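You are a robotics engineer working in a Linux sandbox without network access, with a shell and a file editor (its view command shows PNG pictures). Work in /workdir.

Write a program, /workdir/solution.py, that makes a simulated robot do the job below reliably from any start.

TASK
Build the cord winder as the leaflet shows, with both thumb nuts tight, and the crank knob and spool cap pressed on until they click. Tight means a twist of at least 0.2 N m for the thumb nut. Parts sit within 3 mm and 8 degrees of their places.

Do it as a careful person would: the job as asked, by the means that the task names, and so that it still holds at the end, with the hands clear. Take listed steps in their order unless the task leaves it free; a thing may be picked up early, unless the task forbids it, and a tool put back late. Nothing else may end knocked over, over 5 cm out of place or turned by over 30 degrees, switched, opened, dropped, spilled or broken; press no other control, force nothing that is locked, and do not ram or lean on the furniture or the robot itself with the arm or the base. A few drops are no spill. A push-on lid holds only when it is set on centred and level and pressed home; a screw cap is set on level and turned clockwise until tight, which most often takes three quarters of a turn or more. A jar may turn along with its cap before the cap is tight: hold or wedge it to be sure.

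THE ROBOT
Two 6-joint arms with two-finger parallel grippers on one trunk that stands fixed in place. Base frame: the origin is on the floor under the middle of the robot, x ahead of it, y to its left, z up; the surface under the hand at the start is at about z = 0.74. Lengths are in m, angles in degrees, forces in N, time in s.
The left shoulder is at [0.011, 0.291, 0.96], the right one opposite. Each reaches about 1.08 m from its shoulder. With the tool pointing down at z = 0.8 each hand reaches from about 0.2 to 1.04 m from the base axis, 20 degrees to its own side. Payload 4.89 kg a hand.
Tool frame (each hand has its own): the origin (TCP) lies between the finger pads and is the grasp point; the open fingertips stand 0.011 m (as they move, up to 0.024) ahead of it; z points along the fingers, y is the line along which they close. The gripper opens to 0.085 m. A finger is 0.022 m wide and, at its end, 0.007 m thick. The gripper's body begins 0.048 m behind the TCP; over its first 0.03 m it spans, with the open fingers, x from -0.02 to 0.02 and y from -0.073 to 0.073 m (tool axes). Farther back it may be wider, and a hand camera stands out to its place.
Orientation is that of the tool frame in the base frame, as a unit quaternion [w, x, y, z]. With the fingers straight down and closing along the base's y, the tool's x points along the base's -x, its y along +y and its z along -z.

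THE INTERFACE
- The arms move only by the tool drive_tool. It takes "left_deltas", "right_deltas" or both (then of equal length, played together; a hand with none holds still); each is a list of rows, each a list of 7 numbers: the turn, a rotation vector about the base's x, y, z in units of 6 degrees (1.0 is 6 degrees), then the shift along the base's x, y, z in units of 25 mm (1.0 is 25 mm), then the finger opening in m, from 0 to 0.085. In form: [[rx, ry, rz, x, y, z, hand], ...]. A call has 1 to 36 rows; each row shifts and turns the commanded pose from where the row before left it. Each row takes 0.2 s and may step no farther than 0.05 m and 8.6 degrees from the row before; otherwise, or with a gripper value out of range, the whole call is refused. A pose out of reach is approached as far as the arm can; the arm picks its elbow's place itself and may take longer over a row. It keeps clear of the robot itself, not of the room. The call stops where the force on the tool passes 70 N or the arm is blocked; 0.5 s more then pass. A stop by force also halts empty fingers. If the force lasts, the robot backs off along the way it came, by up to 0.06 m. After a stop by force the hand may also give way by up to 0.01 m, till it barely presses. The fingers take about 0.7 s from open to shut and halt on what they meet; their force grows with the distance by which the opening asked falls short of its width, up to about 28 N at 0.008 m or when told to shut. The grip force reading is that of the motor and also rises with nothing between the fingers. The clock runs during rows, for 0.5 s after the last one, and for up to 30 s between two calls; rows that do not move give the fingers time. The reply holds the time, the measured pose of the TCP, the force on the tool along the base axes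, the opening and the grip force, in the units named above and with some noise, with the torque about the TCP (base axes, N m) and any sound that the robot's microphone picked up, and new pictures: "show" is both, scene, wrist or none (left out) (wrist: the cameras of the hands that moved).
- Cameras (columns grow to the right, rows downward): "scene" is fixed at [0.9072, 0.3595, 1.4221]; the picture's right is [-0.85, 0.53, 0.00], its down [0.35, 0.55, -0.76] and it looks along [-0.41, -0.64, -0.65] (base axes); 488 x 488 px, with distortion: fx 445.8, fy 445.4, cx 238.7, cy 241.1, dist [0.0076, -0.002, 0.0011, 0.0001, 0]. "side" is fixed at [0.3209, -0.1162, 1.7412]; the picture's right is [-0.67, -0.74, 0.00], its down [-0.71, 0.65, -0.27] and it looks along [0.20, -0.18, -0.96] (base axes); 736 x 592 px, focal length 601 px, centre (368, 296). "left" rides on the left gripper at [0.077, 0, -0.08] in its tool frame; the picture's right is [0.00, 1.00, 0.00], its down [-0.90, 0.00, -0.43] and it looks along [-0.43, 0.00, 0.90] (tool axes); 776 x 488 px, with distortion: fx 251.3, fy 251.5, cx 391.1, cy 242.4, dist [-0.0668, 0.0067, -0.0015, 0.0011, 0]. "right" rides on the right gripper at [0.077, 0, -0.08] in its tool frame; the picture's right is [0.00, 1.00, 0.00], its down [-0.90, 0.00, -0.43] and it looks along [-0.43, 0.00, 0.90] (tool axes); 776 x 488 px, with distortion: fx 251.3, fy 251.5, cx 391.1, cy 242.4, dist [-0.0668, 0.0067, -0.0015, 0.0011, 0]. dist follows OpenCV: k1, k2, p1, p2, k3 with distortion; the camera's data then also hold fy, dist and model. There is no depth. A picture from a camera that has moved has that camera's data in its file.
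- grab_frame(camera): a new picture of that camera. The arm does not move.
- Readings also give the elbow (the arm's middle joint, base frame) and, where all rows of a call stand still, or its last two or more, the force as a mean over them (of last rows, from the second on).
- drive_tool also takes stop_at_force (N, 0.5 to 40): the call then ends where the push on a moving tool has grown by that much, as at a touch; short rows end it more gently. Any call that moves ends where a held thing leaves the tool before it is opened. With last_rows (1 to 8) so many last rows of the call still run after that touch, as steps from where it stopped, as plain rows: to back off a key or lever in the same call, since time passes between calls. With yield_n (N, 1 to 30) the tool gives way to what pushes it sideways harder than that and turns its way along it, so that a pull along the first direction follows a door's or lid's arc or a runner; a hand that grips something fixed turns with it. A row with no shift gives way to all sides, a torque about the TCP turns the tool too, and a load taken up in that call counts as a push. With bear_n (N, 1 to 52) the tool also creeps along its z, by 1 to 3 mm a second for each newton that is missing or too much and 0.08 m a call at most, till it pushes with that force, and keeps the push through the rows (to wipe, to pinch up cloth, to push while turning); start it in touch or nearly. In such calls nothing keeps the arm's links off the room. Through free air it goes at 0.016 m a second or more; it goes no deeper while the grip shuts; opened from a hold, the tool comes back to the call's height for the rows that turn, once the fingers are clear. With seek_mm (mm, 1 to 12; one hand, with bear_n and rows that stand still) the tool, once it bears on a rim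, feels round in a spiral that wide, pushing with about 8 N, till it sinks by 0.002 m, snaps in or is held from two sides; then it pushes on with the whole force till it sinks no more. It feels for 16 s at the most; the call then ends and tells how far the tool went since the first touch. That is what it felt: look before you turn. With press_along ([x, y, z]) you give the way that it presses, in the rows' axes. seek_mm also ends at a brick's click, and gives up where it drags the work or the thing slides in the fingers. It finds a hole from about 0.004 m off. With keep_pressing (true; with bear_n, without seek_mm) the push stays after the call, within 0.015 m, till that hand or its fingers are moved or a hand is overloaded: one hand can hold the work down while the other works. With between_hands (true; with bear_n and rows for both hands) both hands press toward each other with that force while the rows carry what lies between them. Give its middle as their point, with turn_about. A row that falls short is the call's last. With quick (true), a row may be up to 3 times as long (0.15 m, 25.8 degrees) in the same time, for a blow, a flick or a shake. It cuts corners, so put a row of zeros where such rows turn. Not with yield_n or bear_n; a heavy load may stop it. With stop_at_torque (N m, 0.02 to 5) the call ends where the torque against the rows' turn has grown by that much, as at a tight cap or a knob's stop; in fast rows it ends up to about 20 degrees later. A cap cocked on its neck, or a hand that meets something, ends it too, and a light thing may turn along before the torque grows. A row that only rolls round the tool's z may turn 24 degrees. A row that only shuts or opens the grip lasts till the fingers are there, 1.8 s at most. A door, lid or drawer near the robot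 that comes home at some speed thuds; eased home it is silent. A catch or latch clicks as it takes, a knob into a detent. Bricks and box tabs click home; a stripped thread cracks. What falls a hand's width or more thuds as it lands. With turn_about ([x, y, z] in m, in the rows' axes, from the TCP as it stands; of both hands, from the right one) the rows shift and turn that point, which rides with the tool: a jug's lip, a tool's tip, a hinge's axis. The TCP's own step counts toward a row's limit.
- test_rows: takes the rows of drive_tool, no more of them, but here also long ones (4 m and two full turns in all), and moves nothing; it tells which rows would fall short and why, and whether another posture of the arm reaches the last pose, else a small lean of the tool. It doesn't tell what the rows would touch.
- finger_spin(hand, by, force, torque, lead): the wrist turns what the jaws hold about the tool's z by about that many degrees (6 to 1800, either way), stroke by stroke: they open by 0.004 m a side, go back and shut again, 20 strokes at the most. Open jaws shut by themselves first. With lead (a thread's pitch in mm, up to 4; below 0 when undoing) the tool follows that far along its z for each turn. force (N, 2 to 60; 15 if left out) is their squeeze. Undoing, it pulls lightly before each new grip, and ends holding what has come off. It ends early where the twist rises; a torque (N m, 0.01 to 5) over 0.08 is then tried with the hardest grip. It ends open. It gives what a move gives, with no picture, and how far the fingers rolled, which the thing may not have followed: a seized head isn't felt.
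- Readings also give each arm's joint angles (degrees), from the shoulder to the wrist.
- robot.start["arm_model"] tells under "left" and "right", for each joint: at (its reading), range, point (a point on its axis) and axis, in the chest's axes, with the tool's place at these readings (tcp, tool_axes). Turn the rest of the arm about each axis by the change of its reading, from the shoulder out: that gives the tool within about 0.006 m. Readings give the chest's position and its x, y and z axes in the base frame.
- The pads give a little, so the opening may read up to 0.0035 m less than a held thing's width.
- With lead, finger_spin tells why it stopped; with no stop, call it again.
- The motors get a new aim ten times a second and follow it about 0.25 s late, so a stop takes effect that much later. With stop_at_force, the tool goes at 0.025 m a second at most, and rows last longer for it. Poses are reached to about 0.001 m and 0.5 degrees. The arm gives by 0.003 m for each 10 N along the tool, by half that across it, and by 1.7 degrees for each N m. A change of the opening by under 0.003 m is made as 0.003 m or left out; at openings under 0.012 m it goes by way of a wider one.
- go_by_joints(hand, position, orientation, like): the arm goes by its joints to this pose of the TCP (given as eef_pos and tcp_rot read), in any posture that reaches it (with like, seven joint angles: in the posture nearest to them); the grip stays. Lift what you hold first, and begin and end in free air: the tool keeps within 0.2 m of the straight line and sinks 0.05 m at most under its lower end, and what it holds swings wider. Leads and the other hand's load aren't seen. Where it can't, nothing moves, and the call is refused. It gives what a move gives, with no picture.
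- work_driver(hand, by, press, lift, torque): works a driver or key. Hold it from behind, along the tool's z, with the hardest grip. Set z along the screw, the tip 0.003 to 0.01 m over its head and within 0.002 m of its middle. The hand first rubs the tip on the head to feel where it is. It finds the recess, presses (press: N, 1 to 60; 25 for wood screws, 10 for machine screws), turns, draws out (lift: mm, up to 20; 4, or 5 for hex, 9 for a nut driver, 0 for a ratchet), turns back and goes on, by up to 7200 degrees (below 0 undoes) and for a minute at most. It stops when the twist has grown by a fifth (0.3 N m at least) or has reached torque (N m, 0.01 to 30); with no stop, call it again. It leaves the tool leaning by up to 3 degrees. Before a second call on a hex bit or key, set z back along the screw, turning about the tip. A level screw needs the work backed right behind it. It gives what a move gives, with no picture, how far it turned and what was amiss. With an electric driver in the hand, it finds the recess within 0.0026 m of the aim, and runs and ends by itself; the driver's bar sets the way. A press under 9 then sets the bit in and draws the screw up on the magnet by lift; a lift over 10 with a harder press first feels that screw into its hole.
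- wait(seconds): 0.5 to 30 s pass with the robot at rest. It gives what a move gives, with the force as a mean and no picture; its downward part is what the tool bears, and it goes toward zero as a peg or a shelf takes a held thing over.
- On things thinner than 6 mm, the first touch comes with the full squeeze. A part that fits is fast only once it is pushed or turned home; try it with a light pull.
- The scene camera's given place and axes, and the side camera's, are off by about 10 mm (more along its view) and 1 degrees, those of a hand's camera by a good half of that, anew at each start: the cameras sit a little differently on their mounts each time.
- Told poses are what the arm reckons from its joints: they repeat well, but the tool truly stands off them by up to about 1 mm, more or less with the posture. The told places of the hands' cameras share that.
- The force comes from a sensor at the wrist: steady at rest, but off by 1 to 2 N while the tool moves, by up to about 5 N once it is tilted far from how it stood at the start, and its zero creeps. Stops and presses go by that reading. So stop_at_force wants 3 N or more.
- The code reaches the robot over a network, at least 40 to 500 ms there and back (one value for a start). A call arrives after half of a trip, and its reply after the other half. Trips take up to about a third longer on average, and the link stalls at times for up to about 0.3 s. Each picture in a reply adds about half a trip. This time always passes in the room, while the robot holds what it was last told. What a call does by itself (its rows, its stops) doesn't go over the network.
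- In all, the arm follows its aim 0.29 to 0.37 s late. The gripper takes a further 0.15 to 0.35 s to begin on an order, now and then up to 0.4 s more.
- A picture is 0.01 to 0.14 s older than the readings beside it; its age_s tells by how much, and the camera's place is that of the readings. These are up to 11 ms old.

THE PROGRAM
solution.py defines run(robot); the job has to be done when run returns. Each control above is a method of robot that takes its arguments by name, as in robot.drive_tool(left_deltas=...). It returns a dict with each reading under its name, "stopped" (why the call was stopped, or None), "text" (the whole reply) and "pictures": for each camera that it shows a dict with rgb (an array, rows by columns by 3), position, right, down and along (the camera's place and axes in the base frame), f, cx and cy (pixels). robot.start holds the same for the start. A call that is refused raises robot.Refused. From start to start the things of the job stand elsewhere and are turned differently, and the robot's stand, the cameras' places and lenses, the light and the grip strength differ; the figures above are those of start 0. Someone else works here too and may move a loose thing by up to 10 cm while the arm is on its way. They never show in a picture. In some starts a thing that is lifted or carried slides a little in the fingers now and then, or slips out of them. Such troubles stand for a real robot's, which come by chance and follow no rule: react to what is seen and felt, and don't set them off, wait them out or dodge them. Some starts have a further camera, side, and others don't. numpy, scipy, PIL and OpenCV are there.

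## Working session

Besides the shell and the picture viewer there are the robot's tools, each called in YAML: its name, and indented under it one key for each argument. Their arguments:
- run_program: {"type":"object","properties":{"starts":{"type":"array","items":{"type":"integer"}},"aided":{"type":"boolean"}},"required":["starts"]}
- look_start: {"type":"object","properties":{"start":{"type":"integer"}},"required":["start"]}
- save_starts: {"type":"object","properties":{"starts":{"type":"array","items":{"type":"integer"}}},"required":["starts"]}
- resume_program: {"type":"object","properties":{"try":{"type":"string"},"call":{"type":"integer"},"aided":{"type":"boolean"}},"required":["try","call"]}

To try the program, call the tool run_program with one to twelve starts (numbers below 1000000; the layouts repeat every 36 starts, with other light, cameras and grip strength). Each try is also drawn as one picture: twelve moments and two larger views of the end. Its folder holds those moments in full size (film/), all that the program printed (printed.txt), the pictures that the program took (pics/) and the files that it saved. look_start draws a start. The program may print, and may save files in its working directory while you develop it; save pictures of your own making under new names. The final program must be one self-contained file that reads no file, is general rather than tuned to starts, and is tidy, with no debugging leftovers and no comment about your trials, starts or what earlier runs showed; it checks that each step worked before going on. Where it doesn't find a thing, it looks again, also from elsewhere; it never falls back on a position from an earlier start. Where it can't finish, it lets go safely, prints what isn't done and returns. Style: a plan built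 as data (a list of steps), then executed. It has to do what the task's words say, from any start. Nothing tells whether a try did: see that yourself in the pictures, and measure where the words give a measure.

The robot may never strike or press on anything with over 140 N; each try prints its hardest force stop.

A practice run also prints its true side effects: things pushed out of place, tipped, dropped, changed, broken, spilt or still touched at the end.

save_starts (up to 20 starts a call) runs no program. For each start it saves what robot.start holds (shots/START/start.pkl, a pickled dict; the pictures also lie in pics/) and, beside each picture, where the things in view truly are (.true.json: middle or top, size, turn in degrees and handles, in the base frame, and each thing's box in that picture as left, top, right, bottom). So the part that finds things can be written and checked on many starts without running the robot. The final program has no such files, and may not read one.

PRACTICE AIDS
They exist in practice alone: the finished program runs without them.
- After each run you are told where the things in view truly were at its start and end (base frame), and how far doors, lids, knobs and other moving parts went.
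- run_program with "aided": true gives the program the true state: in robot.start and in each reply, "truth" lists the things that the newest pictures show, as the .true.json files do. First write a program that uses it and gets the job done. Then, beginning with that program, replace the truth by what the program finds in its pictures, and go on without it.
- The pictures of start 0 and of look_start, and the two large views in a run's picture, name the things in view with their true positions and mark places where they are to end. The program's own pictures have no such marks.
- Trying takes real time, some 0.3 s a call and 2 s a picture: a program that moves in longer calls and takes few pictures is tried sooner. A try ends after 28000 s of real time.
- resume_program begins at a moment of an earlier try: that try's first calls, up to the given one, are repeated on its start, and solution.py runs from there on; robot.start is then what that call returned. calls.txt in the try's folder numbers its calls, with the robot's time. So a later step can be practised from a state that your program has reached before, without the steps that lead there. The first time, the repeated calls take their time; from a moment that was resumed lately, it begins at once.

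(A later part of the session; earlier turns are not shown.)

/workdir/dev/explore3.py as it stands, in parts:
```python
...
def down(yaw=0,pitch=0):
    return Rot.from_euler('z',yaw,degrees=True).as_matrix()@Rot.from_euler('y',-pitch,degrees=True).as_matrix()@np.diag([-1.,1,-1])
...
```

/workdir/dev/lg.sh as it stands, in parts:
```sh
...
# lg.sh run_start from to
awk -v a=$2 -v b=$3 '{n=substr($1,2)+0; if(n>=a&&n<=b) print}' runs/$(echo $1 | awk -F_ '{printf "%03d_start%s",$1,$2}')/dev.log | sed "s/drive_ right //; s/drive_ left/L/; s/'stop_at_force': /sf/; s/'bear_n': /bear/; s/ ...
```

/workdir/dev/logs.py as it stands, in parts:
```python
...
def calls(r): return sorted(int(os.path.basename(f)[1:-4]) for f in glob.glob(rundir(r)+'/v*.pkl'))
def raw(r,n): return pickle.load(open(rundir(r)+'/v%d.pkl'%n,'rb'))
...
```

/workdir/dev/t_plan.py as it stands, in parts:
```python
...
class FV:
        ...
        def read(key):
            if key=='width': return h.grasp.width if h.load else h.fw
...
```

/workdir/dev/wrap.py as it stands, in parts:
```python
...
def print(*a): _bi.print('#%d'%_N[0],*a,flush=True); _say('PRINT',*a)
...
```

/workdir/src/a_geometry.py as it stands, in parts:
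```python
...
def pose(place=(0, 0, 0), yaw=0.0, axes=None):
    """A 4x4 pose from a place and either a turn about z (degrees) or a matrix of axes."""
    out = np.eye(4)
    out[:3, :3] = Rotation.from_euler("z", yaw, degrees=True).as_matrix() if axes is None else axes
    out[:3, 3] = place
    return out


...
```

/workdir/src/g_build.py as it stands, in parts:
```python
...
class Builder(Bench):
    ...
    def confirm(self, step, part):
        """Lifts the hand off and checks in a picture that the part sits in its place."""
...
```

```bash
cd /workdir
for s in 21 25 26 32; do grep -A14 "held crank knob" runs/015_start$s/dev.log | head -14 | grep "drive_\|lowered\|wigg" | sed "s/drive_ right //; s/'stop_at_force': /sf/; s/'bear_n': /bear/; s/stopped in row/row/; s/ (right hand)//; s/  */ /g" | cut -c1-110| head -6;  done; echo CAP; for s in 21 25 26 32; do grep -A10 "held spool cap" runs/015_start$s/dev.log | grep "sf\|force': 28\|lowered\|wigg" | sed "s/drive_ right //; s/'stop_at_force': /sf/; s/  */ /g" | cut -c1-110;  done; grep -B1 seek runs/015_start{1,6,9,14,16,21,22,25,26,32}/dev.log | grep seek | cut -c6-130; python - <<'E'
exec(open('/workdir/dev/logs.py').read())
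for rd in sorted(glob.glob('runs/015_*')):
    last={}
    for n in calls(rd):
        d=raw(rd,n); tool=pose(d['picture']['position'])
        for t in d['truth']:
            if t['name']=='thumb nut' or t['foot_top_z'][0]>.742: continue
            p=np.array(t['centre']); k=t['name']
            if k in last and np.linalg.norm(p-last[k][0])>.02 and last[k][1]==n-1 or (k in last and np.linalg.norm(p-last[k][0])>.02 and n-last[k][1]<=3): print(rd[9:],n,k,last[k],p*1000,t['tilt'])
            last[k]=(p,n)
E
```

```text
#228 t646 {sf4} [ 826.8 -480.8 772.4] F [0.3 0. 0.4] w18.4 row 9: force 
#233 t658 {sf6} [ 829. -480. 769.9] F [-0.1 0.2 0.3] w43.2 
#238 t669 {sf4} [ 787.4 -136.6 831.6] F [0.1 0.2 0. ] w18.4 
#242 t663 {sf4} [ 858.7 -162.4 836.2] F [-0.7 0.6 0.8] w18.7 row 7: force 
#243 t664 {bear4} [ 858.9 -162.3 834.1] F [-0.5 0.3 0.6] w18.7 
#243 t664 lowered [ 0.2 0.8 10.5 0. -0. 0.3]
#244 t668 {sf28} [ 859. -162.1 822.6] F [-1.4 1.9 11.1] w18.7 
#249 t680 {sf36} [ 859.8 -162.9 842.2] F [-2.2 -1.3 18.4] w0.0 heard: snap
#198 t566 {sf4} [ 479.9 -202. 832.4] F [-1.1 -0.3 -0.3] w18.4 
#199 t568 {bear4} [ 480. -202.1 828.6] F [-0.6 0.4 0.6] w18.1 
#199 t568 lowered [ 0.5 -0.2 5. -0.2 -0.3 -0. ]
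#200 t571 {sf28} [ 480. -202. 821.8] F [-2.9 1.1 16. ] w18.1 heard: snap
#234 t638 {sf4} [ 830.9 -266.3 832.6] F [-0.6 0.3 -0.8] w18.6 
#235 t639 {bear4} [ 830.8 -266.1 827. ] F [-0.5 -0.7 -0.1] w18.6 
#235 t639 lowered [ 0.1 0.3 3.8 0.2 -0.1 -0. ]
#236 t641 {sf28} [ 831.2 -265.9 821.4] F [-0.4 -0.6 12.2] w18.6 heard: snap
CAP
#271 t747 lowered [ 0. -0. 1. 0. -0.1 -0.2]
#272 t749 {sf28} [ 789. -250.9 846.2] F [-0.5 0.8 17.5] w23.6 heard: snap
#273 t735 lowered [ 0.1 0.1 1. 0.3 0.1 -0.2]
#274 t738 {sf28} [ 856. -277.4 845.3] F [-2.3 -0.2 14.9] w23.8 heard: snap
#225 t636 lowered [ 0.6 -0.2 1. 0. -0.2 0.1]
#226 t638 {sf28} [ 454.2 -314.7 846. ] F [-2.1 -0.5 20.7] w23.6 heard: snap
#273 t727 lowered [ 0.1 0. 1.2 -0.1 0.3 0.1]
#274 t730 {sf28} [ 829.9 -380.7 846.4] F [-1. 0.2 18.3] w23.6 heard: snap
015_start1/dev.log:#66 t189  seek idler gear [701.  -74.1 745. ] -> idler gear [726.  -15.4 745. ]
015_start1/dev.log:#207 t602  seek crank [ 700.4 -477.2  755.1] -> crank [ 620.2 -469.6  755.1]
015_start1/dev.log:#211 t619  seek crank [ 620.8 -468.   755.1] -> crank [ 620.6 -469.9  755.1]
015_start1/dev.log:#215 t635  seek crank [ 620.4 -468.7  755.1] -> crank [ 620.5 -470.2  755.1]
015_start1/dev.log:#219 t651  seek crank [ 620.3 -468.9  755.1] -> crank [ 620.3 -470.2  755.1]
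015_start1/dev.log:#223 t668  seek crank [ 620.2 -468.7  755.1] -> crank [ 620.8 -470.   755.1]
015_start1/dev.log:#227 t684  seek crank [ 620.6 -468.   755.1] -> crank [ 620.5 -470.1  755.1]
015_start1/dev.log:#231 t700  seek crank [ 620.2 -468.9  755.1] -> crank [ 620.6 -470.1  755.1]
015_start1/dev.log:#235 t716  seek crank [ 620.3 -468.8  755.1] -> crank [ 620.4 -470.   755.1]
015_start1/dev.log:#239 t732  seek crank [ 620.4 -468.8  755.1] -> crank [ 620.5 -470.1  755.1]
015_start1/dev.log:#243 t748  seek crank [ 620.3 -468.6  755.1] -> crank [ 620.5 -470.2  755.1]
015_start1/dev.log:#247 t764  seek crank [ 620.3 -469.   755.1] -> crank [ 621.  -470.   755.1]
015_start1/dev.log:#251 t781  seek crank [ 620.8 -467.8  755.1] -> crank [ 620.4 -470.   755.1]
015_start1/dev.log:#255 t797  seek crank [ 620.2 -468.8  755.1] -> crank [ 620.4 -470.1  755.1]
015_start1/dev.log:#259 t813  seek crank [ 620.4 -468.8  755.1] -> crank [ 620.7 -470.2  755.1]
015_start1/dev.log:#263 t829  seek crank [ 620.2 -469.1  755.1] -> crank [ 620.2 -469.9  755.1]
015_start1/dev.log:#267 t845  seek crank [ 620.4 -468.9  755.1] -> crank [ 620.6 -470.1  755.1]
015_start6/dev.log:#288 t801  seek crank knob [739.8  34.1 754.1] -> crank knob [738.8  28.1 754.1]
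015_start6/dev.log:#292 t817  seek crank knob [738.6  34.1 754.1] -> crank knob [738.9  28.2 754.1]
015_start6/dev.log:#296 t833  seek crank knob [738.3  34.  754.1] -> crank knob [738.8  28.3 754.1]
015_start6/dev.log:#303 t855  seek crank knob [737.9  34.2 754.1] -> crank knob [738.9  28.2 754.1]
015_start6/dev.log:#307 t872  seek crank knob [738.4  34.2 754.1] -> crank knob [738.9  28.5 754.1]
015_start6/dev.log:#316 t899  seek crank knob [738.   34.1 754.1] -> crank knob [739.   28.  754.1]
015_start6/dev.log:#322 t920  seek crank knob [737.4  34.2 754.1] -> crank knob [739.   28.3 754.1]
015_start9/dev.log:#228 t658  seek crank knob [ 638.9 -267.9  802.5] -> thumb nut [ 645.4 -247.3  784.5]
015_start16/dev.log:#256 t714  seek crank knob [ 758.3 -168.1  821.3] -> crank knob [ 827.3 -178.4  754.1]
015_start16/dev.log:#262 t736  seek crank knob [ 824.5 -178.9  754.1] -> crank knob [ 830.8 -181.7  754.1]
015_start16/dev.log:#266 t752  seek crank knob [ 830.  -184.5  754.1] -> crank knob [ 830.6 -181.3  754.1]
015_start16/dev.log:#270 t768  seek crank knob [ 827.9 -184.   754.1] -> crank knob [ 823.5 -175.7  754.1]
015_start16/dev.log:#274 t784  seek crank knob [ 824.7 -174.6  754.1] -> crank knob [ 830.7 -181.7  754.1]
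015_start16/dev.log:#278 t800  seek crank knob [ 828.1 -183.7  754.1] -> crank knob [ 823.7 -175.8  754.1]
015_start16/dev.log:#282 t815  seek crank knob [ 824.7 -174.3  754.1] -> crank knob [ 830.8 -181.4  754.1]
015_start16/dev.log:#286 t831  seek crank knob [ 828.7 -184.4  754.1] -> crank knob [ 823.9 -176.1  754.1]
015_start16/dev.log:#290 t847  seek crank knob [ 824.8 -174.2  754.1] -> crank knob [ 830.4 -181.2  754.1]
015_start16/dev.log:#294 t862  seek crank knob [ 827.9 -183.8  754.1] -> crank knob [ 823.7 -175.7  754.1]
015_start16/dev.log:#298 t878  seek crank knob [ 824.8 -174.7  754.1] -> crank knob [ 830.8 -181.4  754.1]
015_start16/dev.log:#302 t894  seek crank knob [ 827.4 -183.5  754.1] -> crank knob [ 823.8 -175.8  754.1]
015_start16/dev.log:#306 t909  seek crank knob [ 824.6 -174.3  754.1] -> crank knob [ 830.8 -181.5  754.1]
015_start16/dev.log:#310 t925  seek crank knob [ 828.5 -184.2  754.1] -> crank knob [ 823.8 -175.8  754.1]
015_start16/dev.log:#314 t941  seek crank knob [ 824.8 -174.3  754.1] -> crank knob [ 830.7 -181.3  754.1]
015_start25/dev.log:#39 t128  seek large gear [738.6  59.6 758.2] -> large gear [733.  110.7 758.2]
015_start32/dev.log:#120 t346  seek thumb nut [929.6  49.6 747.5] -> thumb nut [929.1  49.2 747.5]
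015_start32/dev.log:#136 t388  seek thumb nut [929.2  49.4 747.5] -> thumb nut [929.3  49.  747.5]
015_start32/dev.log:#338 t874  seek cord guide [ 823.5 -574.2  765.9] -> cord guide [ 819.9 -571.1  765.9]
start1 62 idler gear (array([ 0.7, -0.1,  0.7]), 61) [726. -15. 745.] 0
start1 201 crank (array([ 0.7, -0.5,  0.8]), 200) [ 628. -473.  751.] 90
start25 35 large gear (array([0.7, 0.1, 0.8]), 34) [733. 112. 758.] 0
```

```bash
cd /workdir && ls -la . src dev && wc -l src/*.py
```

```text
.:
total 2060
drwxr-xr-x  9 agent agent    4096 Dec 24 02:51 .
drwxr-xr-x 22 root  root     4096 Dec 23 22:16 ..
-rw-r--r--  1 agent agent      39 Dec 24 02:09 .gitignore
drwxr-xr-x  4 agent agent    4096 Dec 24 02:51 bak
-rwxr-xr-x  1 agent agent     363 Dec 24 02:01 build.sh
drwxr-xr-x  2 agent agent    4096 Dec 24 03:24 dev
drwxr-xr-x  2 agent agent    4096 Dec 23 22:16 pics
drwxr-xr-x 37 agent agent    4096 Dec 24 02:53 runs
drwxr-xr-x 38 agent agent    4096 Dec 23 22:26 shots
-rw-r--r--  1 agent agent   74339 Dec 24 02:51 solution.py
drwxr-xr-x  2 agent agent    4096 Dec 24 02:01 src
drwxr-xr-x  3 agent agent    4096 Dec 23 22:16 start0
-rw-r--r--  1 agent agent 1975054 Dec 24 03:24 t.png
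-rw-r--r--  1 agent agent     511 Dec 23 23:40 truth_tab.py

dev:
total 180
drwxr-xr-x 2 agent agent  4096 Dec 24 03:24 .
drwxr-xr-x 9 agent agent  4096 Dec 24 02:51 ..
-rw-r--r-- 1 agent agent   888 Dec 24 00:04 base.pkl
-rw-r--r-- 1 agent agent   905 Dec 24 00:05 base2.pkl
-rw-r--r-- 1 agent agent  1267 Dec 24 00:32 data.py
-rw-r--r-- 1 agent agent  3545 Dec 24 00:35 exp1.py
-rw-r--r-- 1 agent agent  1405 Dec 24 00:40 exp2.py
-rw-r--r-- 1 agent agent  3846 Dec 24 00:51 exp3.py
-rw-r--r-- 1 agent agent   619 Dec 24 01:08 exp4.py
-rw-r--r-- 1 agent agent   847 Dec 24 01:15 exp5.py
-rw-r--r-- 1 agent agent  1874 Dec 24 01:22 exp6.py
-rw-r--r-- 1 agent agent  1271 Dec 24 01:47 exp7.py
-rw-r--r-- 1 agent agent  2804 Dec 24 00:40 exp_common.py
-rw-r--r-- 1 agent agent  2127 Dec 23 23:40 explore1.py
-rw-r--r-- 1 agent agent  2961 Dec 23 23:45 explore2.py
-rw-r--r-- 1 agent agent  2669 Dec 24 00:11 explore3.py
-rw-r--r-- 1 agent agent  1315 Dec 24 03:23 held.py
-rw-r--r-- 1 agent agent   561 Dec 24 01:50 labelled.py
-rw-r--r-- 1 agent agent 29415 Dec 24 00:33 labels.pkl
-rwxr-xr-x 1 agent agent   344 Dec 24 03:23 lg.sh
-rw-r--r-- 1 agent agent   131 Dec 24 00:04 lib.py
-rw-r--r-- 1 agent agent  1680 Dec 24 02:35 logs.py
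-rw-r--r-- 1 agent agent  5249 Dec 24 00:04 measure.py
-rw-r--r-- 1 agent agent  3554 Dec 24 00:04 measure2.py
-rw-r--r-- 1 agent agent  1539 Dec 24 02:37 measure_guide.py
-rw-r--r-- 1 agent agent   766 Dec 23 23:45 reach.py
-rw-r--r-- 1 agent agent  1842 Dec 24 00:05 survey.py
-rw-r--r-- 1 agent agent  1094 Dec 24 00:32 t_calib.py
-rw-r--r-- 1 agent agent  1640 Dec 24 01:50 t_col.py
-rw-r--r-- 1 agent agent  1109 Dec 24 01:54 t_find.py
-rw-r--r-- 1 agent agent  4771 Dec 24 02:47 t_plan.py
-rw-r--r-- 1 agent agent  1170 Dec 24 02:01 t_survey.py
-rw-r--r-- 1 agent agent  4913 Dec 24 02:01 wrap.py
-rw-r--r-- 1 agent agent   165 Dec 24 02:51 x_stop.py
-rw-r--r-- 1 agent agent  1036 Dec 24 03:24 yaws.py

src:
total 88
drwxr-xr-x 2 agent agent  4096 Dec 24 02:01 .
drwxr-xr-x 9 agent agent  4096 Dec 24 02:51 ..
-rw-r--r-- 1 agent agent 11638 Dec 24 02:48 a_geometry.py
-rw-r--r-- 1 agent agent 12373 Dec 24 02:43 b_vision.py
-rw-r--r-- 1 agent agent  6129 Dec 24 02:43 c_finding.py
-rw-r--r-- 1 agent agent  6946 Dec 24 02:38 d_hand.py
-rw-r--r-- 1 agent agent  5059 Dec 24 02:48 e_planning.py
-rw-r--r-- 1 agent agent 11923 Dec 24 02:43 f_bench.py
-rw-r--r-- 1 agent agent 15193 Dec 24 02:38 g_build.py
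  240 src/a_geometry.py
  230 src/b_vision.py
  114 src/c_finding.py
  143 src/d_hand.py
  105 src/e_planning.py
  221 src/f_bench.py
  303 src/g_build.py
 1356 total
```

```bash
cd /workdir && cat src/a_geometry.py src/b_vision.py
```

```text
import functools
import re
from typing import NamedTuple

import cv2
import numpy as np
from scipy import ndimage
from scipy.spatial.transform import Rotation

MM = 0.001
UP = np.array([0.0, 0.0, 1.0])


# ---------------------------------------------------------------- poses

def pose(place=(0, 0, 0), yaw=0.0, axes=None):
    """A 4x4 pose from a place and either a turn about z (degrees) or a matrix of axes."""
    out = np.eye(4)
    out[:3, :3] = Rotation.from_euler("z", yaw, degrees=True).as_matrix() if axes is None else axes
    out[:3, 3] = place
    return out


def inverse(frame):
    return np.linalg.inv(frame)


def apply(frame, points):
    return np.asarray(points, float) @ frame[:3, :3].T + frame[:3, 3]


def nudged(frame, step):
    """The pose shifted by step[:3] and turned about its own origin by the rotation vector step[3:]."""
    return pose(frame[:3, 3] + step[:3], axes=cv2.Rodrigues(np.asarray(step[3:], float))[0] @ frame[:3, :3])


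def yaw_of(frame):
    return float(np.degrees(np.arctan2(frame[1, 0], frame[0, 0])))


def lean_of(frame):
    return float(np.degrees(np.arccos(np.clip(frame[2, 2], -1, 1))))


def wrap(angle, period=360.0):
    return (angle + period / 2) % period - period / 2


def heading(degrees):
    return np.array([np.cos(np.radians(degrees)), np.sin(np.radians(degrees)), 0.0])


def unit(vectors):
    return vectors / np.maximum(np.linalg.norm(vectors, axis=-1, keepdims=True), 1e-12)


# ---------------------------------------------------------------- shapes (drawn in mm)

def ring(radius, z, x=0.0, y=0.0, sides=36, phase=0.0):
    angles = np.radians(phase) + np.arange(sides) * 2 * np.pi / sides
    return np.c_[x + radius * np.cos(angles), y + radius * np.sin(angles), np.full(sides, float(z))]


def lathe(profile, x=0.0, y=0.0, sides=36):
    """A convex turned solid, as its rings, from (radius, height) pairs."""
    return np.array([ring(radius, z, x, y, sides) for radius, z in profile])


def block(profile, x=0.0, y=0.0):
    """A convex solid of rectangular section from (length, width, height) triples."""
    corners = np.array([[1, -1], [1, 1], [-1, 1], [-1, -1]]) / 2
    return np.array([np.c_[corners * [length, width] + [x, y], np.full(4, float(z))]
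                     for length, width, z in profile])


def teeth(count, root, tip, thick, height):
    """The pointed teeth of a gear, the first along x."""
    outline = np.array([[root - 0.5, -thick / 2], [tip, -0.25], [tip, 0.25], [root - 0.5, thick / 2]])
    tooth = np.array([np.c_[outline, np.full(4, float(z))] for z in (0, height)])
    return [apply(pose(yaw=360 * k / count), tooth) for k in range(count)]


class Shape:
    """Convex solids and the rims of holes in them, with points sampled along the edges of all that is not shiny."""

    def __init__(self, solids, holes=(), spacing=1.5, shiny=()):
        self.solids = [np.asarray(solid) * MM for solid in [*solids, *shiny]]
        self.holes = [np.asarray(hole) * MM for hole in holes]
        edges, planes = [], []
        for rings in self.solids:
            after = np.roll(rings, -1, axis=1)
            walls = unit(np.cross(after[:-1] - rings[:-1], rings[1:] - rings[:-1]))
            axis = unit(np.cross(rings[0, 1] - rings[0, 0], rings[0, 2] - rings[0, 1]))
            lid = np.tile(axis, (1, rings.shape[1], 1))
            faces = np.concatenate([-lid, walls, lid])
            if len(planes) < len(solids):
                edges.append((rings, after, faces[:-1], faces[1:], False))
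                edges.append((rings[:-1], rings[1:], walls, np.roll(walls, 1, axis=1), rings.shape[1] > 8))
            normals = np.vstack([walls.reshape(-1, 3), -axis, axis])
            anchors = np.vstack([rings[:-1].reshape(-1, 3), rings[0, 0], rings[-1, 0]])
            planes.append(np.c_[normals, (normals * anchors).sum(1)])
        for rim in self.holes:
            facing = np.tile(unit(np.cross(rim[1] - rim[0], rim[2] - rim[1])), (len(rim), 1))
            edges.append((rim, np.roll(rim, -1, axis=0), facing, -facing, False))
        start, end, first, second = (np.vstack([edge[k].reshape(-1, 3) for edge in edges]) for k in range(4))
        smooth = np.concatenate([np.full(edge[0].size // 3, edge[4]) for edge in edges])
        length = np.linalg.norm(end - start, axis=1)
        counts = np.maximum(1, np.round(length / (spacing * MM))).astype(int)
        owner = np.repeat(np.arange(len(counts)), counts)
        share = np.concatenate([(np.arange(count) + 0.5) / count for count in counts])
        self.points = start[owner] + share[:, None] * (end - start)[owner]
        self.tangents = unit(end - start)[owner]
        self.stretch = (length / counts)[owner]
        self.first, self.second, self.smooth = first[owner], second[owner], smooth[owner]
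        self.on_rim = owner >= len(counts) - sum(len(rim) for rim in self.holes)
        self.planes = np.vstack(planes).astype(np.float32)
        self.groups = np.cumsum([0] + [len(group) for group in planes[:-1]])
        self.corners = np.vstack([solid.reshape(-1, 3) for solid in self.solids])
        self.middle = (self.corners.min(0) + self.corners.max(0)) / 2
        self.radius = np.linalg.norm(self.corners - self.middle, axis=1).max()

    def skin(self):
        """Points about 3 mm apart on all faces."""
        faces = []
        for rings in self.solids:
            lids = np.broadcast_to(rings.mean(1, keepdims=True), rings.shape)
            mesh = np.concatenate([lids[:1], rings, lids[-1:]])
            mesh = np.concatenate([mesh, mesh[:, :1]], axis=1)
            for band in (mesh[k:k + 2] for k in range(len(mesh) - 1)):
                splits = [np.ceil(np.linalg.norm(np.diff(band, axis=k), axis=2).max() / (3 * MM)) for k in (0, 1)]
                counts = np.multiply(splits, np.subtract(band.shape[:2], 1)) + 1
                faces.append(ndimage.zoom(band, (*counts / band.shape[:2], 1), order=1, mode="nearest").reshape(-1, 3))
        points = np.vstack(faces)
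        return points[np.unique(np.round(points / (2 * MM)), axis=0, return_index=True)[1]]

    def hides(self, points, eye, grown=-0.15 * MM):
        """Which points the solids hide from the eye; both are given in the shape's frame."""
        normals, offsets = self.planes[:, :3], self.planes[:, 3] + grown
        room = offsets - points.astype(np.float32) @ normals.T
        slope = (eye - points).astype(np.float32) @ normals.T
        reach = room / np.where(np.abs(slope) < 1e-9, 1e-9, slope)
        enters = np.maximum.reduceat(np.where(slope <= -1e-9, reach, 0), self.groups, axis=1)
        leaves = np.minimum.reduceat(np.where(slope > -1e-9, reach, 1), self.groups, axis=1)
        return (np.maximum(enters, 0) < np.minimum(leaves, 1)).any(1)

    def seen_from(self, eye, creases=True):
        """The indices of the edge points that show from the eye: outline, rims and, if asked, creases."""
        first = ((eye - self.points) * self.first).sum(1) > 0
        second = ((eye - self.points) * self.second).sum(1) > 0
        shown = np.where(self.on_rim, first, (first ^ second) | (creases & first & ~self.smooth))
        index = np.flatnonzero(shown)
        return index[~self.hides(self.points[index], eye)]

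    def distance(self, points):
        """How far each point lies outside the solids, at the least."""
        beyond = points.astype(np.float32) @ self.planes[:, :3].T - self.planes[:, 3]
        return np.maximum.reduceat(beyond, self.groups, axis=1).min(1)


def hexagon(flats, z):
    return ring(flats / np.sqrt(3), z, sides=6)


def slab(outline, half_width):
    """A convex outline in the y-z plane, drawn out along x."""
    return np.array([np.c_[np.full(len(outline), x), outline] for x in (-half_width, half_width)])


GEAR_AXES = {"large gear": -47.0, "idler gear": -0.4, "spindle gear": 32.1}
STUDS = (-111.0, 77.0)
TAB = 115.0
CRANK_ARM = 36.0

SHAPES = {
    "base": Shape(
        [block([(268.8, 89.2, 3), (268.8, 89.2, 13.5)]), block([(6, 12, 13.5), (6, 12, 28.5), (4, 10, 30)], TAB)]
        + [lathe([(8, 13.5), (8, 15.3)], x) for x in GEAR_AXES.values()]
        + [lathe([(3.9, 15.3), (3.9, top - 2), (2.5, top)], x, sides=24)
           for x, top in zip(GEAR_AXES.values(), (34.2, 26.6, 34.2))]
        + [lathe([(8.8, 13.5), (8.8, 27)], x) for x in STUDS]
        + [lathe([(3, 27), (3, 47.6), (1.8, 49.1)], x, sides=24) for x in STUDS], spacing=2),
    "large gear": Shape(
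        [lathe([(23.7, 0), (23.7, 10.1)], sides=52), lathe([(8.8, 10.1), (8.8, 22.5)]),
         [hexagon(12, 22.5), hexagon(12, 33.3), hexagon(8.1, 36.5)]] + teeth(26, 23.7, 27.8, 2.2, 10.1), spacing=2),
    "idler gear": Shape(
        [lathe([(17.7, 0), (17.7, 10)], sides=40)] + teeth(20, 17.7, 21.8, 2.0, 10), [ring(4.2, 10, sides=24)], 2),
    "spindle gear": Shape(
        [lathe([(9.6, 0), (9.6, 10)]), lathe([(8, 10), (8, 22.5)]),
         [hexagon(10, 22.5), hexagon(10, 61.6), hexagon(6, 64.3)],
         lathe([(3, 64.3), (3, 74), (2, 75.5)], sides=24)] + teeth(12, 9.6, 13.8, 1.6, 10), spacing=2),
    "bridge": Shape(
        [block([(215.9, 31.7, 0), (215.9, 31.7, 10)])],
        [ring(radius, 10, x) for radius, x in ((3.5, -94), (9.7, -30), (8.7, 49.1), (3.5, 94))], 2),
    "thumb nut": Shape(
        [lathe([(12.7, 4), (12.7, 14), (12.1, 15.1)]), lathe([(8, 0), (8, 4)])], [ring(3.1, 15.1, sides=24)]),
    "crank": Shape(
        [lathe([(11.9, 0), (11.9, 14.1)]), lathe([(8.9, 0), (8.9, 14.1)], CRANK_ARM),
         block([(22, 13.9, 1.4), (22, 13.9, 11.5)], 20), lathe([(3, 14.1), (3, 28.7), (1.8, 30.2)], CRANK_ARM, sides=24)],
        [hexagon(14.4, 14.1)]),
    "crank knob": Shape([lathe([(9.3, 0), (9.3, 24.1), (6.1, 28.2)])]),
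    "spool": Shape(
        [lathe([(22.9, 0), (22.9, 3.1)], sides=48), lathe([(10.9, 3.1), (10.9, 37.1)]),
         lathe([(22.9, 37.1), (22.9, 40.2)], sides=48)], [hexagon(12.3, 40.2)]),
    "spool cap": Shape([lathe([(11.85, 0), (11.85, 11.8), (9.1, 15.1)])]),
    "cord guide": Shape(
        [block([(17.7, 23.7, 0), (17.7, 23.7, 22.6)])], spacing=1,
        shiny=[lathe([(2, 22.6), (2, 37)], sides=8), slab(ring(7.8, 0, y=43.9, sides=12)[:, :2], 1.4)]),
    "leaflet": Shape([slab([(-96, 0), (95, 0), (58, 265), (55, 265)], 210)], spacing=6),
}


def fingertip(opening):
    """How far the fingertips stand ahead of the tool's origin; they swing on an arc."""
    return 0.0238 - 0.057 + np.sqrt(0.057 ** 2 - (opening / 2 - 0.006) ** 2)


@functools.cache
def gripper(opening_mm):
    """The gripper with its camera, in the tool frame."""
    half, tip = opening_mm / 2, fingertip(opening_mm * MM) / MM
    finger = [([(half, tip - 37.5), (half + 7.5, tip - 37.5), (half + 7.5, tip), (half, tip)], 11),
              ([(half + 7.5, tip - 38), (half + 15, tip - 38), (half + 15, tip - 5), (half + 7.5, tip - 5)], 8),
              ([(1, -88), (max(half + 38, 73), tip - 101), (half + 38, tip - 46), (half + 15, tip - 38),
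                (half + 1, tip - 38)], 17)]
    solids = [apply(pose(yaw=turn), slab(outline, width)) for outline, width in finger for turn in (0, 180)]
    solids += [block([(40, 90, -100), (40, 90, -80), (40, 50, -50)]), lathe([(42, -290), (42, -100)], sides=12),
               block([(28, 40, -127), (28, 40, -85)], -44), block([(40, 30, -122), (40, 30, -86)], 87)]
    return Shape(solids, spacing=6)


class Thing:
    """Something on the table, in the hand or on the winder, and its pose."""

    def __init__(self, kind, frame):
        self.kind, self.frame, self.shape = kind, frame, SHAPES[kind]

    @property
    def middle(self):
        return apply(self.frame, self.shape.middle)


# ---------------------------------------------------------------- pictures

TABLE = 0.74
CAMERA_IN_TOOL = pose((0.0765, 0, -0.0802), axes=np.array([[0, -0.9026, -0.4305], [1, 0, 0], [0, -0.4305, 0.9026]]))
MOUNT_SPREAD = np.r_[[6 * MM] * 3, [np.radians(0.7)] * 3]
WOOD = (4.85, 0.23, 0.35)
PAINTS = {
    "wood": ((0, 0, 0), (0.35, 0.035, 0.055)),
    "green": ((-0.5, -0.45, -0.11), (0.35, 0.11, 0.07)),
    "white": ((0.2, -0.165, -0.27), (0.35, 0.05, 0.06)),
    "grey": ((-0.35, -0.13, -0.24), (0.27, 0.06, 0.08)),
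    "black": ((-1.2, -0.07, -0.16), (0.3, 0.08, 0.15)),
    "yellow": ((-0.3, 0.06, 0.8), (0.45, 0.08, 0.3)),
    "orange": ((-0.7, 0.48, 0.55), (0.35, 0.1, 0.3)),
    "red": ((-0.8, 0.85, -0.02), (0.35, 0.18, 0.15)),
    "blue": ((-0.55, -0.57, -0.85), (0.4, 0.16, 0.14)),
}


def spread(shift_mm=(0, 0, 0), turn_degrees=(0, 0, 0)):
    return np.r_[np.multiply(shift_mm, MM), np.radians(turn_degrees)]


ON_TABLE = spread((10, 10, 0), (0, 0, 15))


class Mount:
    """How a hand's camera sits off its told place, as a step in the camera's own frame."""

    def __init__(self):
        self.step = np.zeros(6)
        self.doubt = 8 * MM


class View:
    """A picture of a hand's camera, with the geometry to look things up in it."""

    def __init__(self, picture, mount, opening):
        self.image = cv2.GaussianBlur(picture["rgb"].astype(np.float32), (0, 0), 0.6)
        self.matrix = np.array([[picture["f"], 0, picture["cx"]],
                                [0, picture.get("fy", picture["f"]), picture["cy"]], [0, 0, 1]])
        self.distortion = np.array(picture.get("dist", np.zeros(5)), float)
        left, _, right = np.linalg.svd(np.c_[picture["right"], picture["down"], picture["along"]])
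        self.told = pose(picture["position"], axes=left @ right)
        self.tool = self.told @ inverse(CAMERA_IN_TOOL)
        self.mount, self.gripper = mount, gripper(round(opening / MM))

    @property
    def camera(self):
        return self.told @ nudged(np.eye(4), self.mount.step)

    def project(self, points):
        """Pixels of points; what lies far outside the lens's field lands outside the picture."""
        local = apply(inverse(self.camera), points)
        x, y = (local[..., k] / np.maximum(local[..., 2], 1e-3) for k in (0, 1))
        k1, k2, p1, p2, k3 = self.distortion
        square = np.minimum(x * x + y * y, 5.0)
        radial = 1 + square * (k1 + square * (k2 + square * k3))
        x, y = np.clip(x, -3, 3), np.clip(y, -3, 3)
        bent = np.stack([x * radial + 2 * p1 * x * y + p2 * (square + 2 * x * x),
                         y * radial + 2 * p2 * x * y + p1 * (square + 2 * y * y)], axis=-1)
        return bent * np.diag(self.matrix)[:2] + self.matrix[:2, 2]

    def on_plane(self, pixels, height):
        """Where the rays through these pixels meet a level plane."""
        flat = cv2.undistortPointsIter(np.asarray(pixels, float).reshape(-1, 1, 2), self.matrix, self.distortion,
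                                       None, None, (cv2.TERM_CRITERIA_COUNT, 20, 0))[:, 0]
        camera = self.camera
        rays = np.c_[flat, np.ones(len(flat))] @ camera[:3, :3].T
        return camera[:3, 3] + rays * ((height - camera[2, 3]) / np.minimum(rays[:, 2:], -0.05))

    def shows(self, points, blockers=(), border=6):
        """Which points lie in the picture and behind neither the fingers nor the blockers."""
        pixels = self.project(points)
        shown = ((pixels > border) & (pixels < np.array(self.image.shape[1::-1]) - border)).all(1)
        eye = self.camera[:3, 3]
        covers = [(self.gripper, self.tool, self.mount.doubt)] + [(thing.shape, thing.frame, MM) for thing in blockers]
        for shape, frame, margin in covers:
            back = inverse(frame)
            local, local_eye = apply(back, points), apply(back, eye)
            aside = np.linalg.norm(np.cross(unit(local - local_eye), shape.middle - local_eye), axis=1)
            index = np.flatnonzero(shown & (aside < shape.radius + margin))
            if len(index):
                near_eye = local[index] + 0.8 * (local_eye - local[index])
                shown[index] = ~shape.hides(local[index], near_eye if shape is self.gripper else local_eye, margin)
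        return shown

    def tone(self):
        """Each pixel's brightness, red over green and green over blue, as logarithms and relative to the table."""
        tone = cv2.transform(np.log(self.image + 4), np.array([[1 / 3, 1 / 3, 1 / 3], [1, -1, 0], [0, 1, -1]]))
        some, table = tone[::6, ::6].reshape(-1, 3), np.array(WOOD)
        for window in (0.15, 0.1, 0.06):
            alike = (np.linalg.norm(some[:, 1:] - table[1:], axis=1) < window) & (some[:, 0] > table[0] - 0.6)
            table = np.median(some[alike], axis=0) if alike.sum() > 50 else table
        return tone - table.astype(np.float32)

    def painted(self, paint):
        """How likely each pixel shows this paint, and not the table or some other one."""
        own, table = (cv2.transform(cv2.transform(self.tone, np.c_[np.eye(3), np.negative(middle)]) ** 2,
                                    np.power([scatter], -2.0)) for middle, scatter in (PAINTS[paint], PAINTS["wood"]))
        rival = 10 if paint == "wood" else np.minimum(table + 3, 10)
        return 1 / (1 + np.exp(np.minimum((own - rival) / 2, 30)))

    def clear(self, blockers=()):
        """A mask of the pixels in which neither the fingers nor the blockers hide the table."""
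        height, width = self.image.shape[:2]
        pixels = np.stack(np.meshgrid(np.arange(3.5, width, 8), np.arange(3.5, height, 8)), axis=-1)
        shown = self.shows(self.on_plane(pixels, TABLE), blockers).reshape(pixels.shape[:2])
        return cv2.resize(shown.astype(np.float32), (width, height))

    def sample(self, pixels, layer=None, method=cv2.INTER_LINEAR):
        pixels = np.asarray(pixels, np.float32)
        return cv2.remap(self.image if layer is None else layer, pixels[..., 0], pixels[..., 1], method,
                         borderMode=cv2.BORDER_REPLICATE)


class Edges:
    """A thing's edges as one view should show them, matched with the nearest edges in the picture."""

    def __init__(self, view, thing, blockers=(), creases=True):
        shape, frame = thing.shape, thing.frame
        index = shape.seen_from(apply(inverse(frame), view.camera[:3, 3]), creases)
        points = apply(frame, shape.points[index])
        shown = view.shows(points, [other for other in blockers if other is not thing])
        self.view, self.points, index = view, points[shown], index[shown]
        self.share = shown.sum() / max(len(shown), 1)
        self.pixels = view.project(self.points)
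        along = (view.project(self.points + 1e-4 * shape.tangents[index] @ frame[:3, :3].T) - self.pixels) / 1e-4
        self.length = np.linalg.norm(along, axis=1) * shape.stretch[index]
        self.along = unit(along)
        self.across = self.along[:, ::-1] * [1, -1]

    def match(self, reach):
        """Finds each point's gap (pixels) to an edge within reach, and how clear that edge is (0 to 1)."""
        steps = np.arange(-reach - 1, reach + 1.01, 0.25)
        lines = self.pixels[:, None] + steps[:, None] * self.across[:, None]
        profile = np.mean([self.view.sample(lines + shift * self.along[:, None], method=cv2.INTER_CUBIC)
                           for shift in (-0.8, 0, 0.8)], axis=0)
        slope = np.linalg.norm(profile[:, 4:] - profile[:, :-4], axis=2)
        before, here, after = slope[:, :-2], slope[:, 1:-1], slope[:, 2:]
        merit = (here >= np.maximum(before, after)) * here * np.exp(-0.5 * (steps[3:-3] / reach) ** 2)
        best = np.arange(len(merit)), merit.argmax(1)
        before, here, after = before[best], here[best], after[best]
        vertex = np.clip(0.5 * (before - after) / np.minimum(before - 2 * here + after, -1e-6), -1, 1)
        self.gap = steps[3:-3][best[1]] + 0.25 * vertex
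        self.clarity = (merit[best] > 0) * here ** 2 / (here ** 2 + 12.0 ** 2)
        return self

    def slopes(self, frame):
        """How the points move across their edges (pixels) with a small step of the thing in this frame."""
        pull = np.stack([((self.view.project(self.points + 1e-4 * axis) - self.pixels) * self.across).sum(1) / 1e-4
                         for axis in np.eye(3)], axis=1)
        return np.c_[pull @ frame[:3, :3], np.cross(self.points - frame[:3, 3], pull) @ frame[:3, :3]]


def matched(views, thing, reach, blockers=(), creases=True):
    found = [Edges(view, thing, blockers, creases) for view in views]
    return [edges.match(reach) for edges in found if len(edges.points) >= 8]


def robust_step(slopes, matches, reach, offset, spreads):
    """The step that closes most gaps, drawn towards the starting guess, from which it stands off by offset."""
    gaps = np.concatenate([edges.gap for edges in matches])
    trust = np.concatenate([edges.clarity * np.minimum(edges.length, 3) for edges in matches])
    scaled = slopes * spreads
    drawn = offset / np.where(spreads > 0, spreads, np.inf)
    step = np.zeros(len(spreads))
    for scale in np.geomspace(1.5, 0.4, 6) * reach:
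        weights = trust / (1 + ((gaps - scaled @ step) / scale) ** 2) ** 2
        step = np.linalg.solve(scaled.T @ (scaled * weights[:, None]) + np.eye(len(step)),
                               scaled.T @ (weights * gaps) - drawn)
    return step * spreads


def fit(thing, views, spreads=ON_TABLE, reaches=(4, 2.5, 1.5, 1.5), blockers=(), about=None):
    """Moves a thing onto its edges in the pictures. The spreads hold in the frame `about`."""
    start, total = thing.frame, np.zeros(6)
    about = pose(start[:3, 3]) if about is None else about
    for reach in reaches:
        matches = matched(views, thing, reach, blockers, creases=reach < 3)
        if not matches:
            return
        moved = about @ pose(total[:3])
        total += robust_step(np.vstack([edges.slopes(moved) for edges in matches]), matches, reach, total, spreads)
        thing.frame = about @ nudged(np.eye(4), total) @ inverse(about) @ start


def agreement(thing, views, blockers=(), creases=False):
    """The share of a thing's outline and rims, and of its creases if asked, that the pictures bear out."""
    matches = matched(views, thing, 2, blockers, creases)
    total = sum(edges.length.sum() for edges in matches)
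    borne = sum((edges.length * edges.clarity / (1 + (edges.gap / 0.9) ** 4)).sum() for edges in matches)
    return borne / max(total, 30)


def turn_to_fit(thing, views, turns, blockers=(), reaches=()):
    """Gives a thing that one of the turns about its own axis which the pictures bear out best, fitted if asked."""
    trials = [Thing(thing.kind, thing.frame @ pose(yaw=turn)) for turn in turns]
    others = [other for other in blockers if other is not thing]
    for trial in trials:
        fit(trial, views, reaches=reaches, blockers=others)
    thing.frame = max(trials, key=lambda trial: agreement(trial, views, others, creases=True)).frame


def calibrate(things, views, reaches):
    """Fits the cameras' mounts together with the places of things that stand on the table."""
    mounts = list({id(view.mount): view.mount for view in views}.values())
    spreads = np.concatenate([MOUNT_SPREAD] * len(mounts) + [ON_TABLE] * len(things))
    for reach in reaches:
        rows, matches = [], []
        for number, thing in enumerate(things, len(mounts)):
            for edges in matched(views, thing, reach, things, creases=reach < 3):
                row = np.zeros((len(edges.points), len(spreads) // 6, 6))
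                row[:, number] = edges.slopes(pose(thing.frame[:3, 3]))
                row[:, mounts.index(edges.view.mount)] = -edges.slopes(edges.view.camera)
                rows.append(row.reshape(len(row), -1))
                matches.append(edges)
        if not matches:
            return
        offset = np.concatenate([mount.step for mount in mounts] + [np.zeros(6 * len(things))])
        steps = robust_step(np.vstack(rows), matches, reach, offset, spreads).reshape(-1, 6)
        for mount, step in zip(mounts, steps):
            mount.step = mount.step + step
        for thing, step in zip(things, steps[len(mounts):]):
            thing.frame = nudged(thing.frame, step)
    for mount in mounts:
        mount.doubt = 1.5 * MM
```

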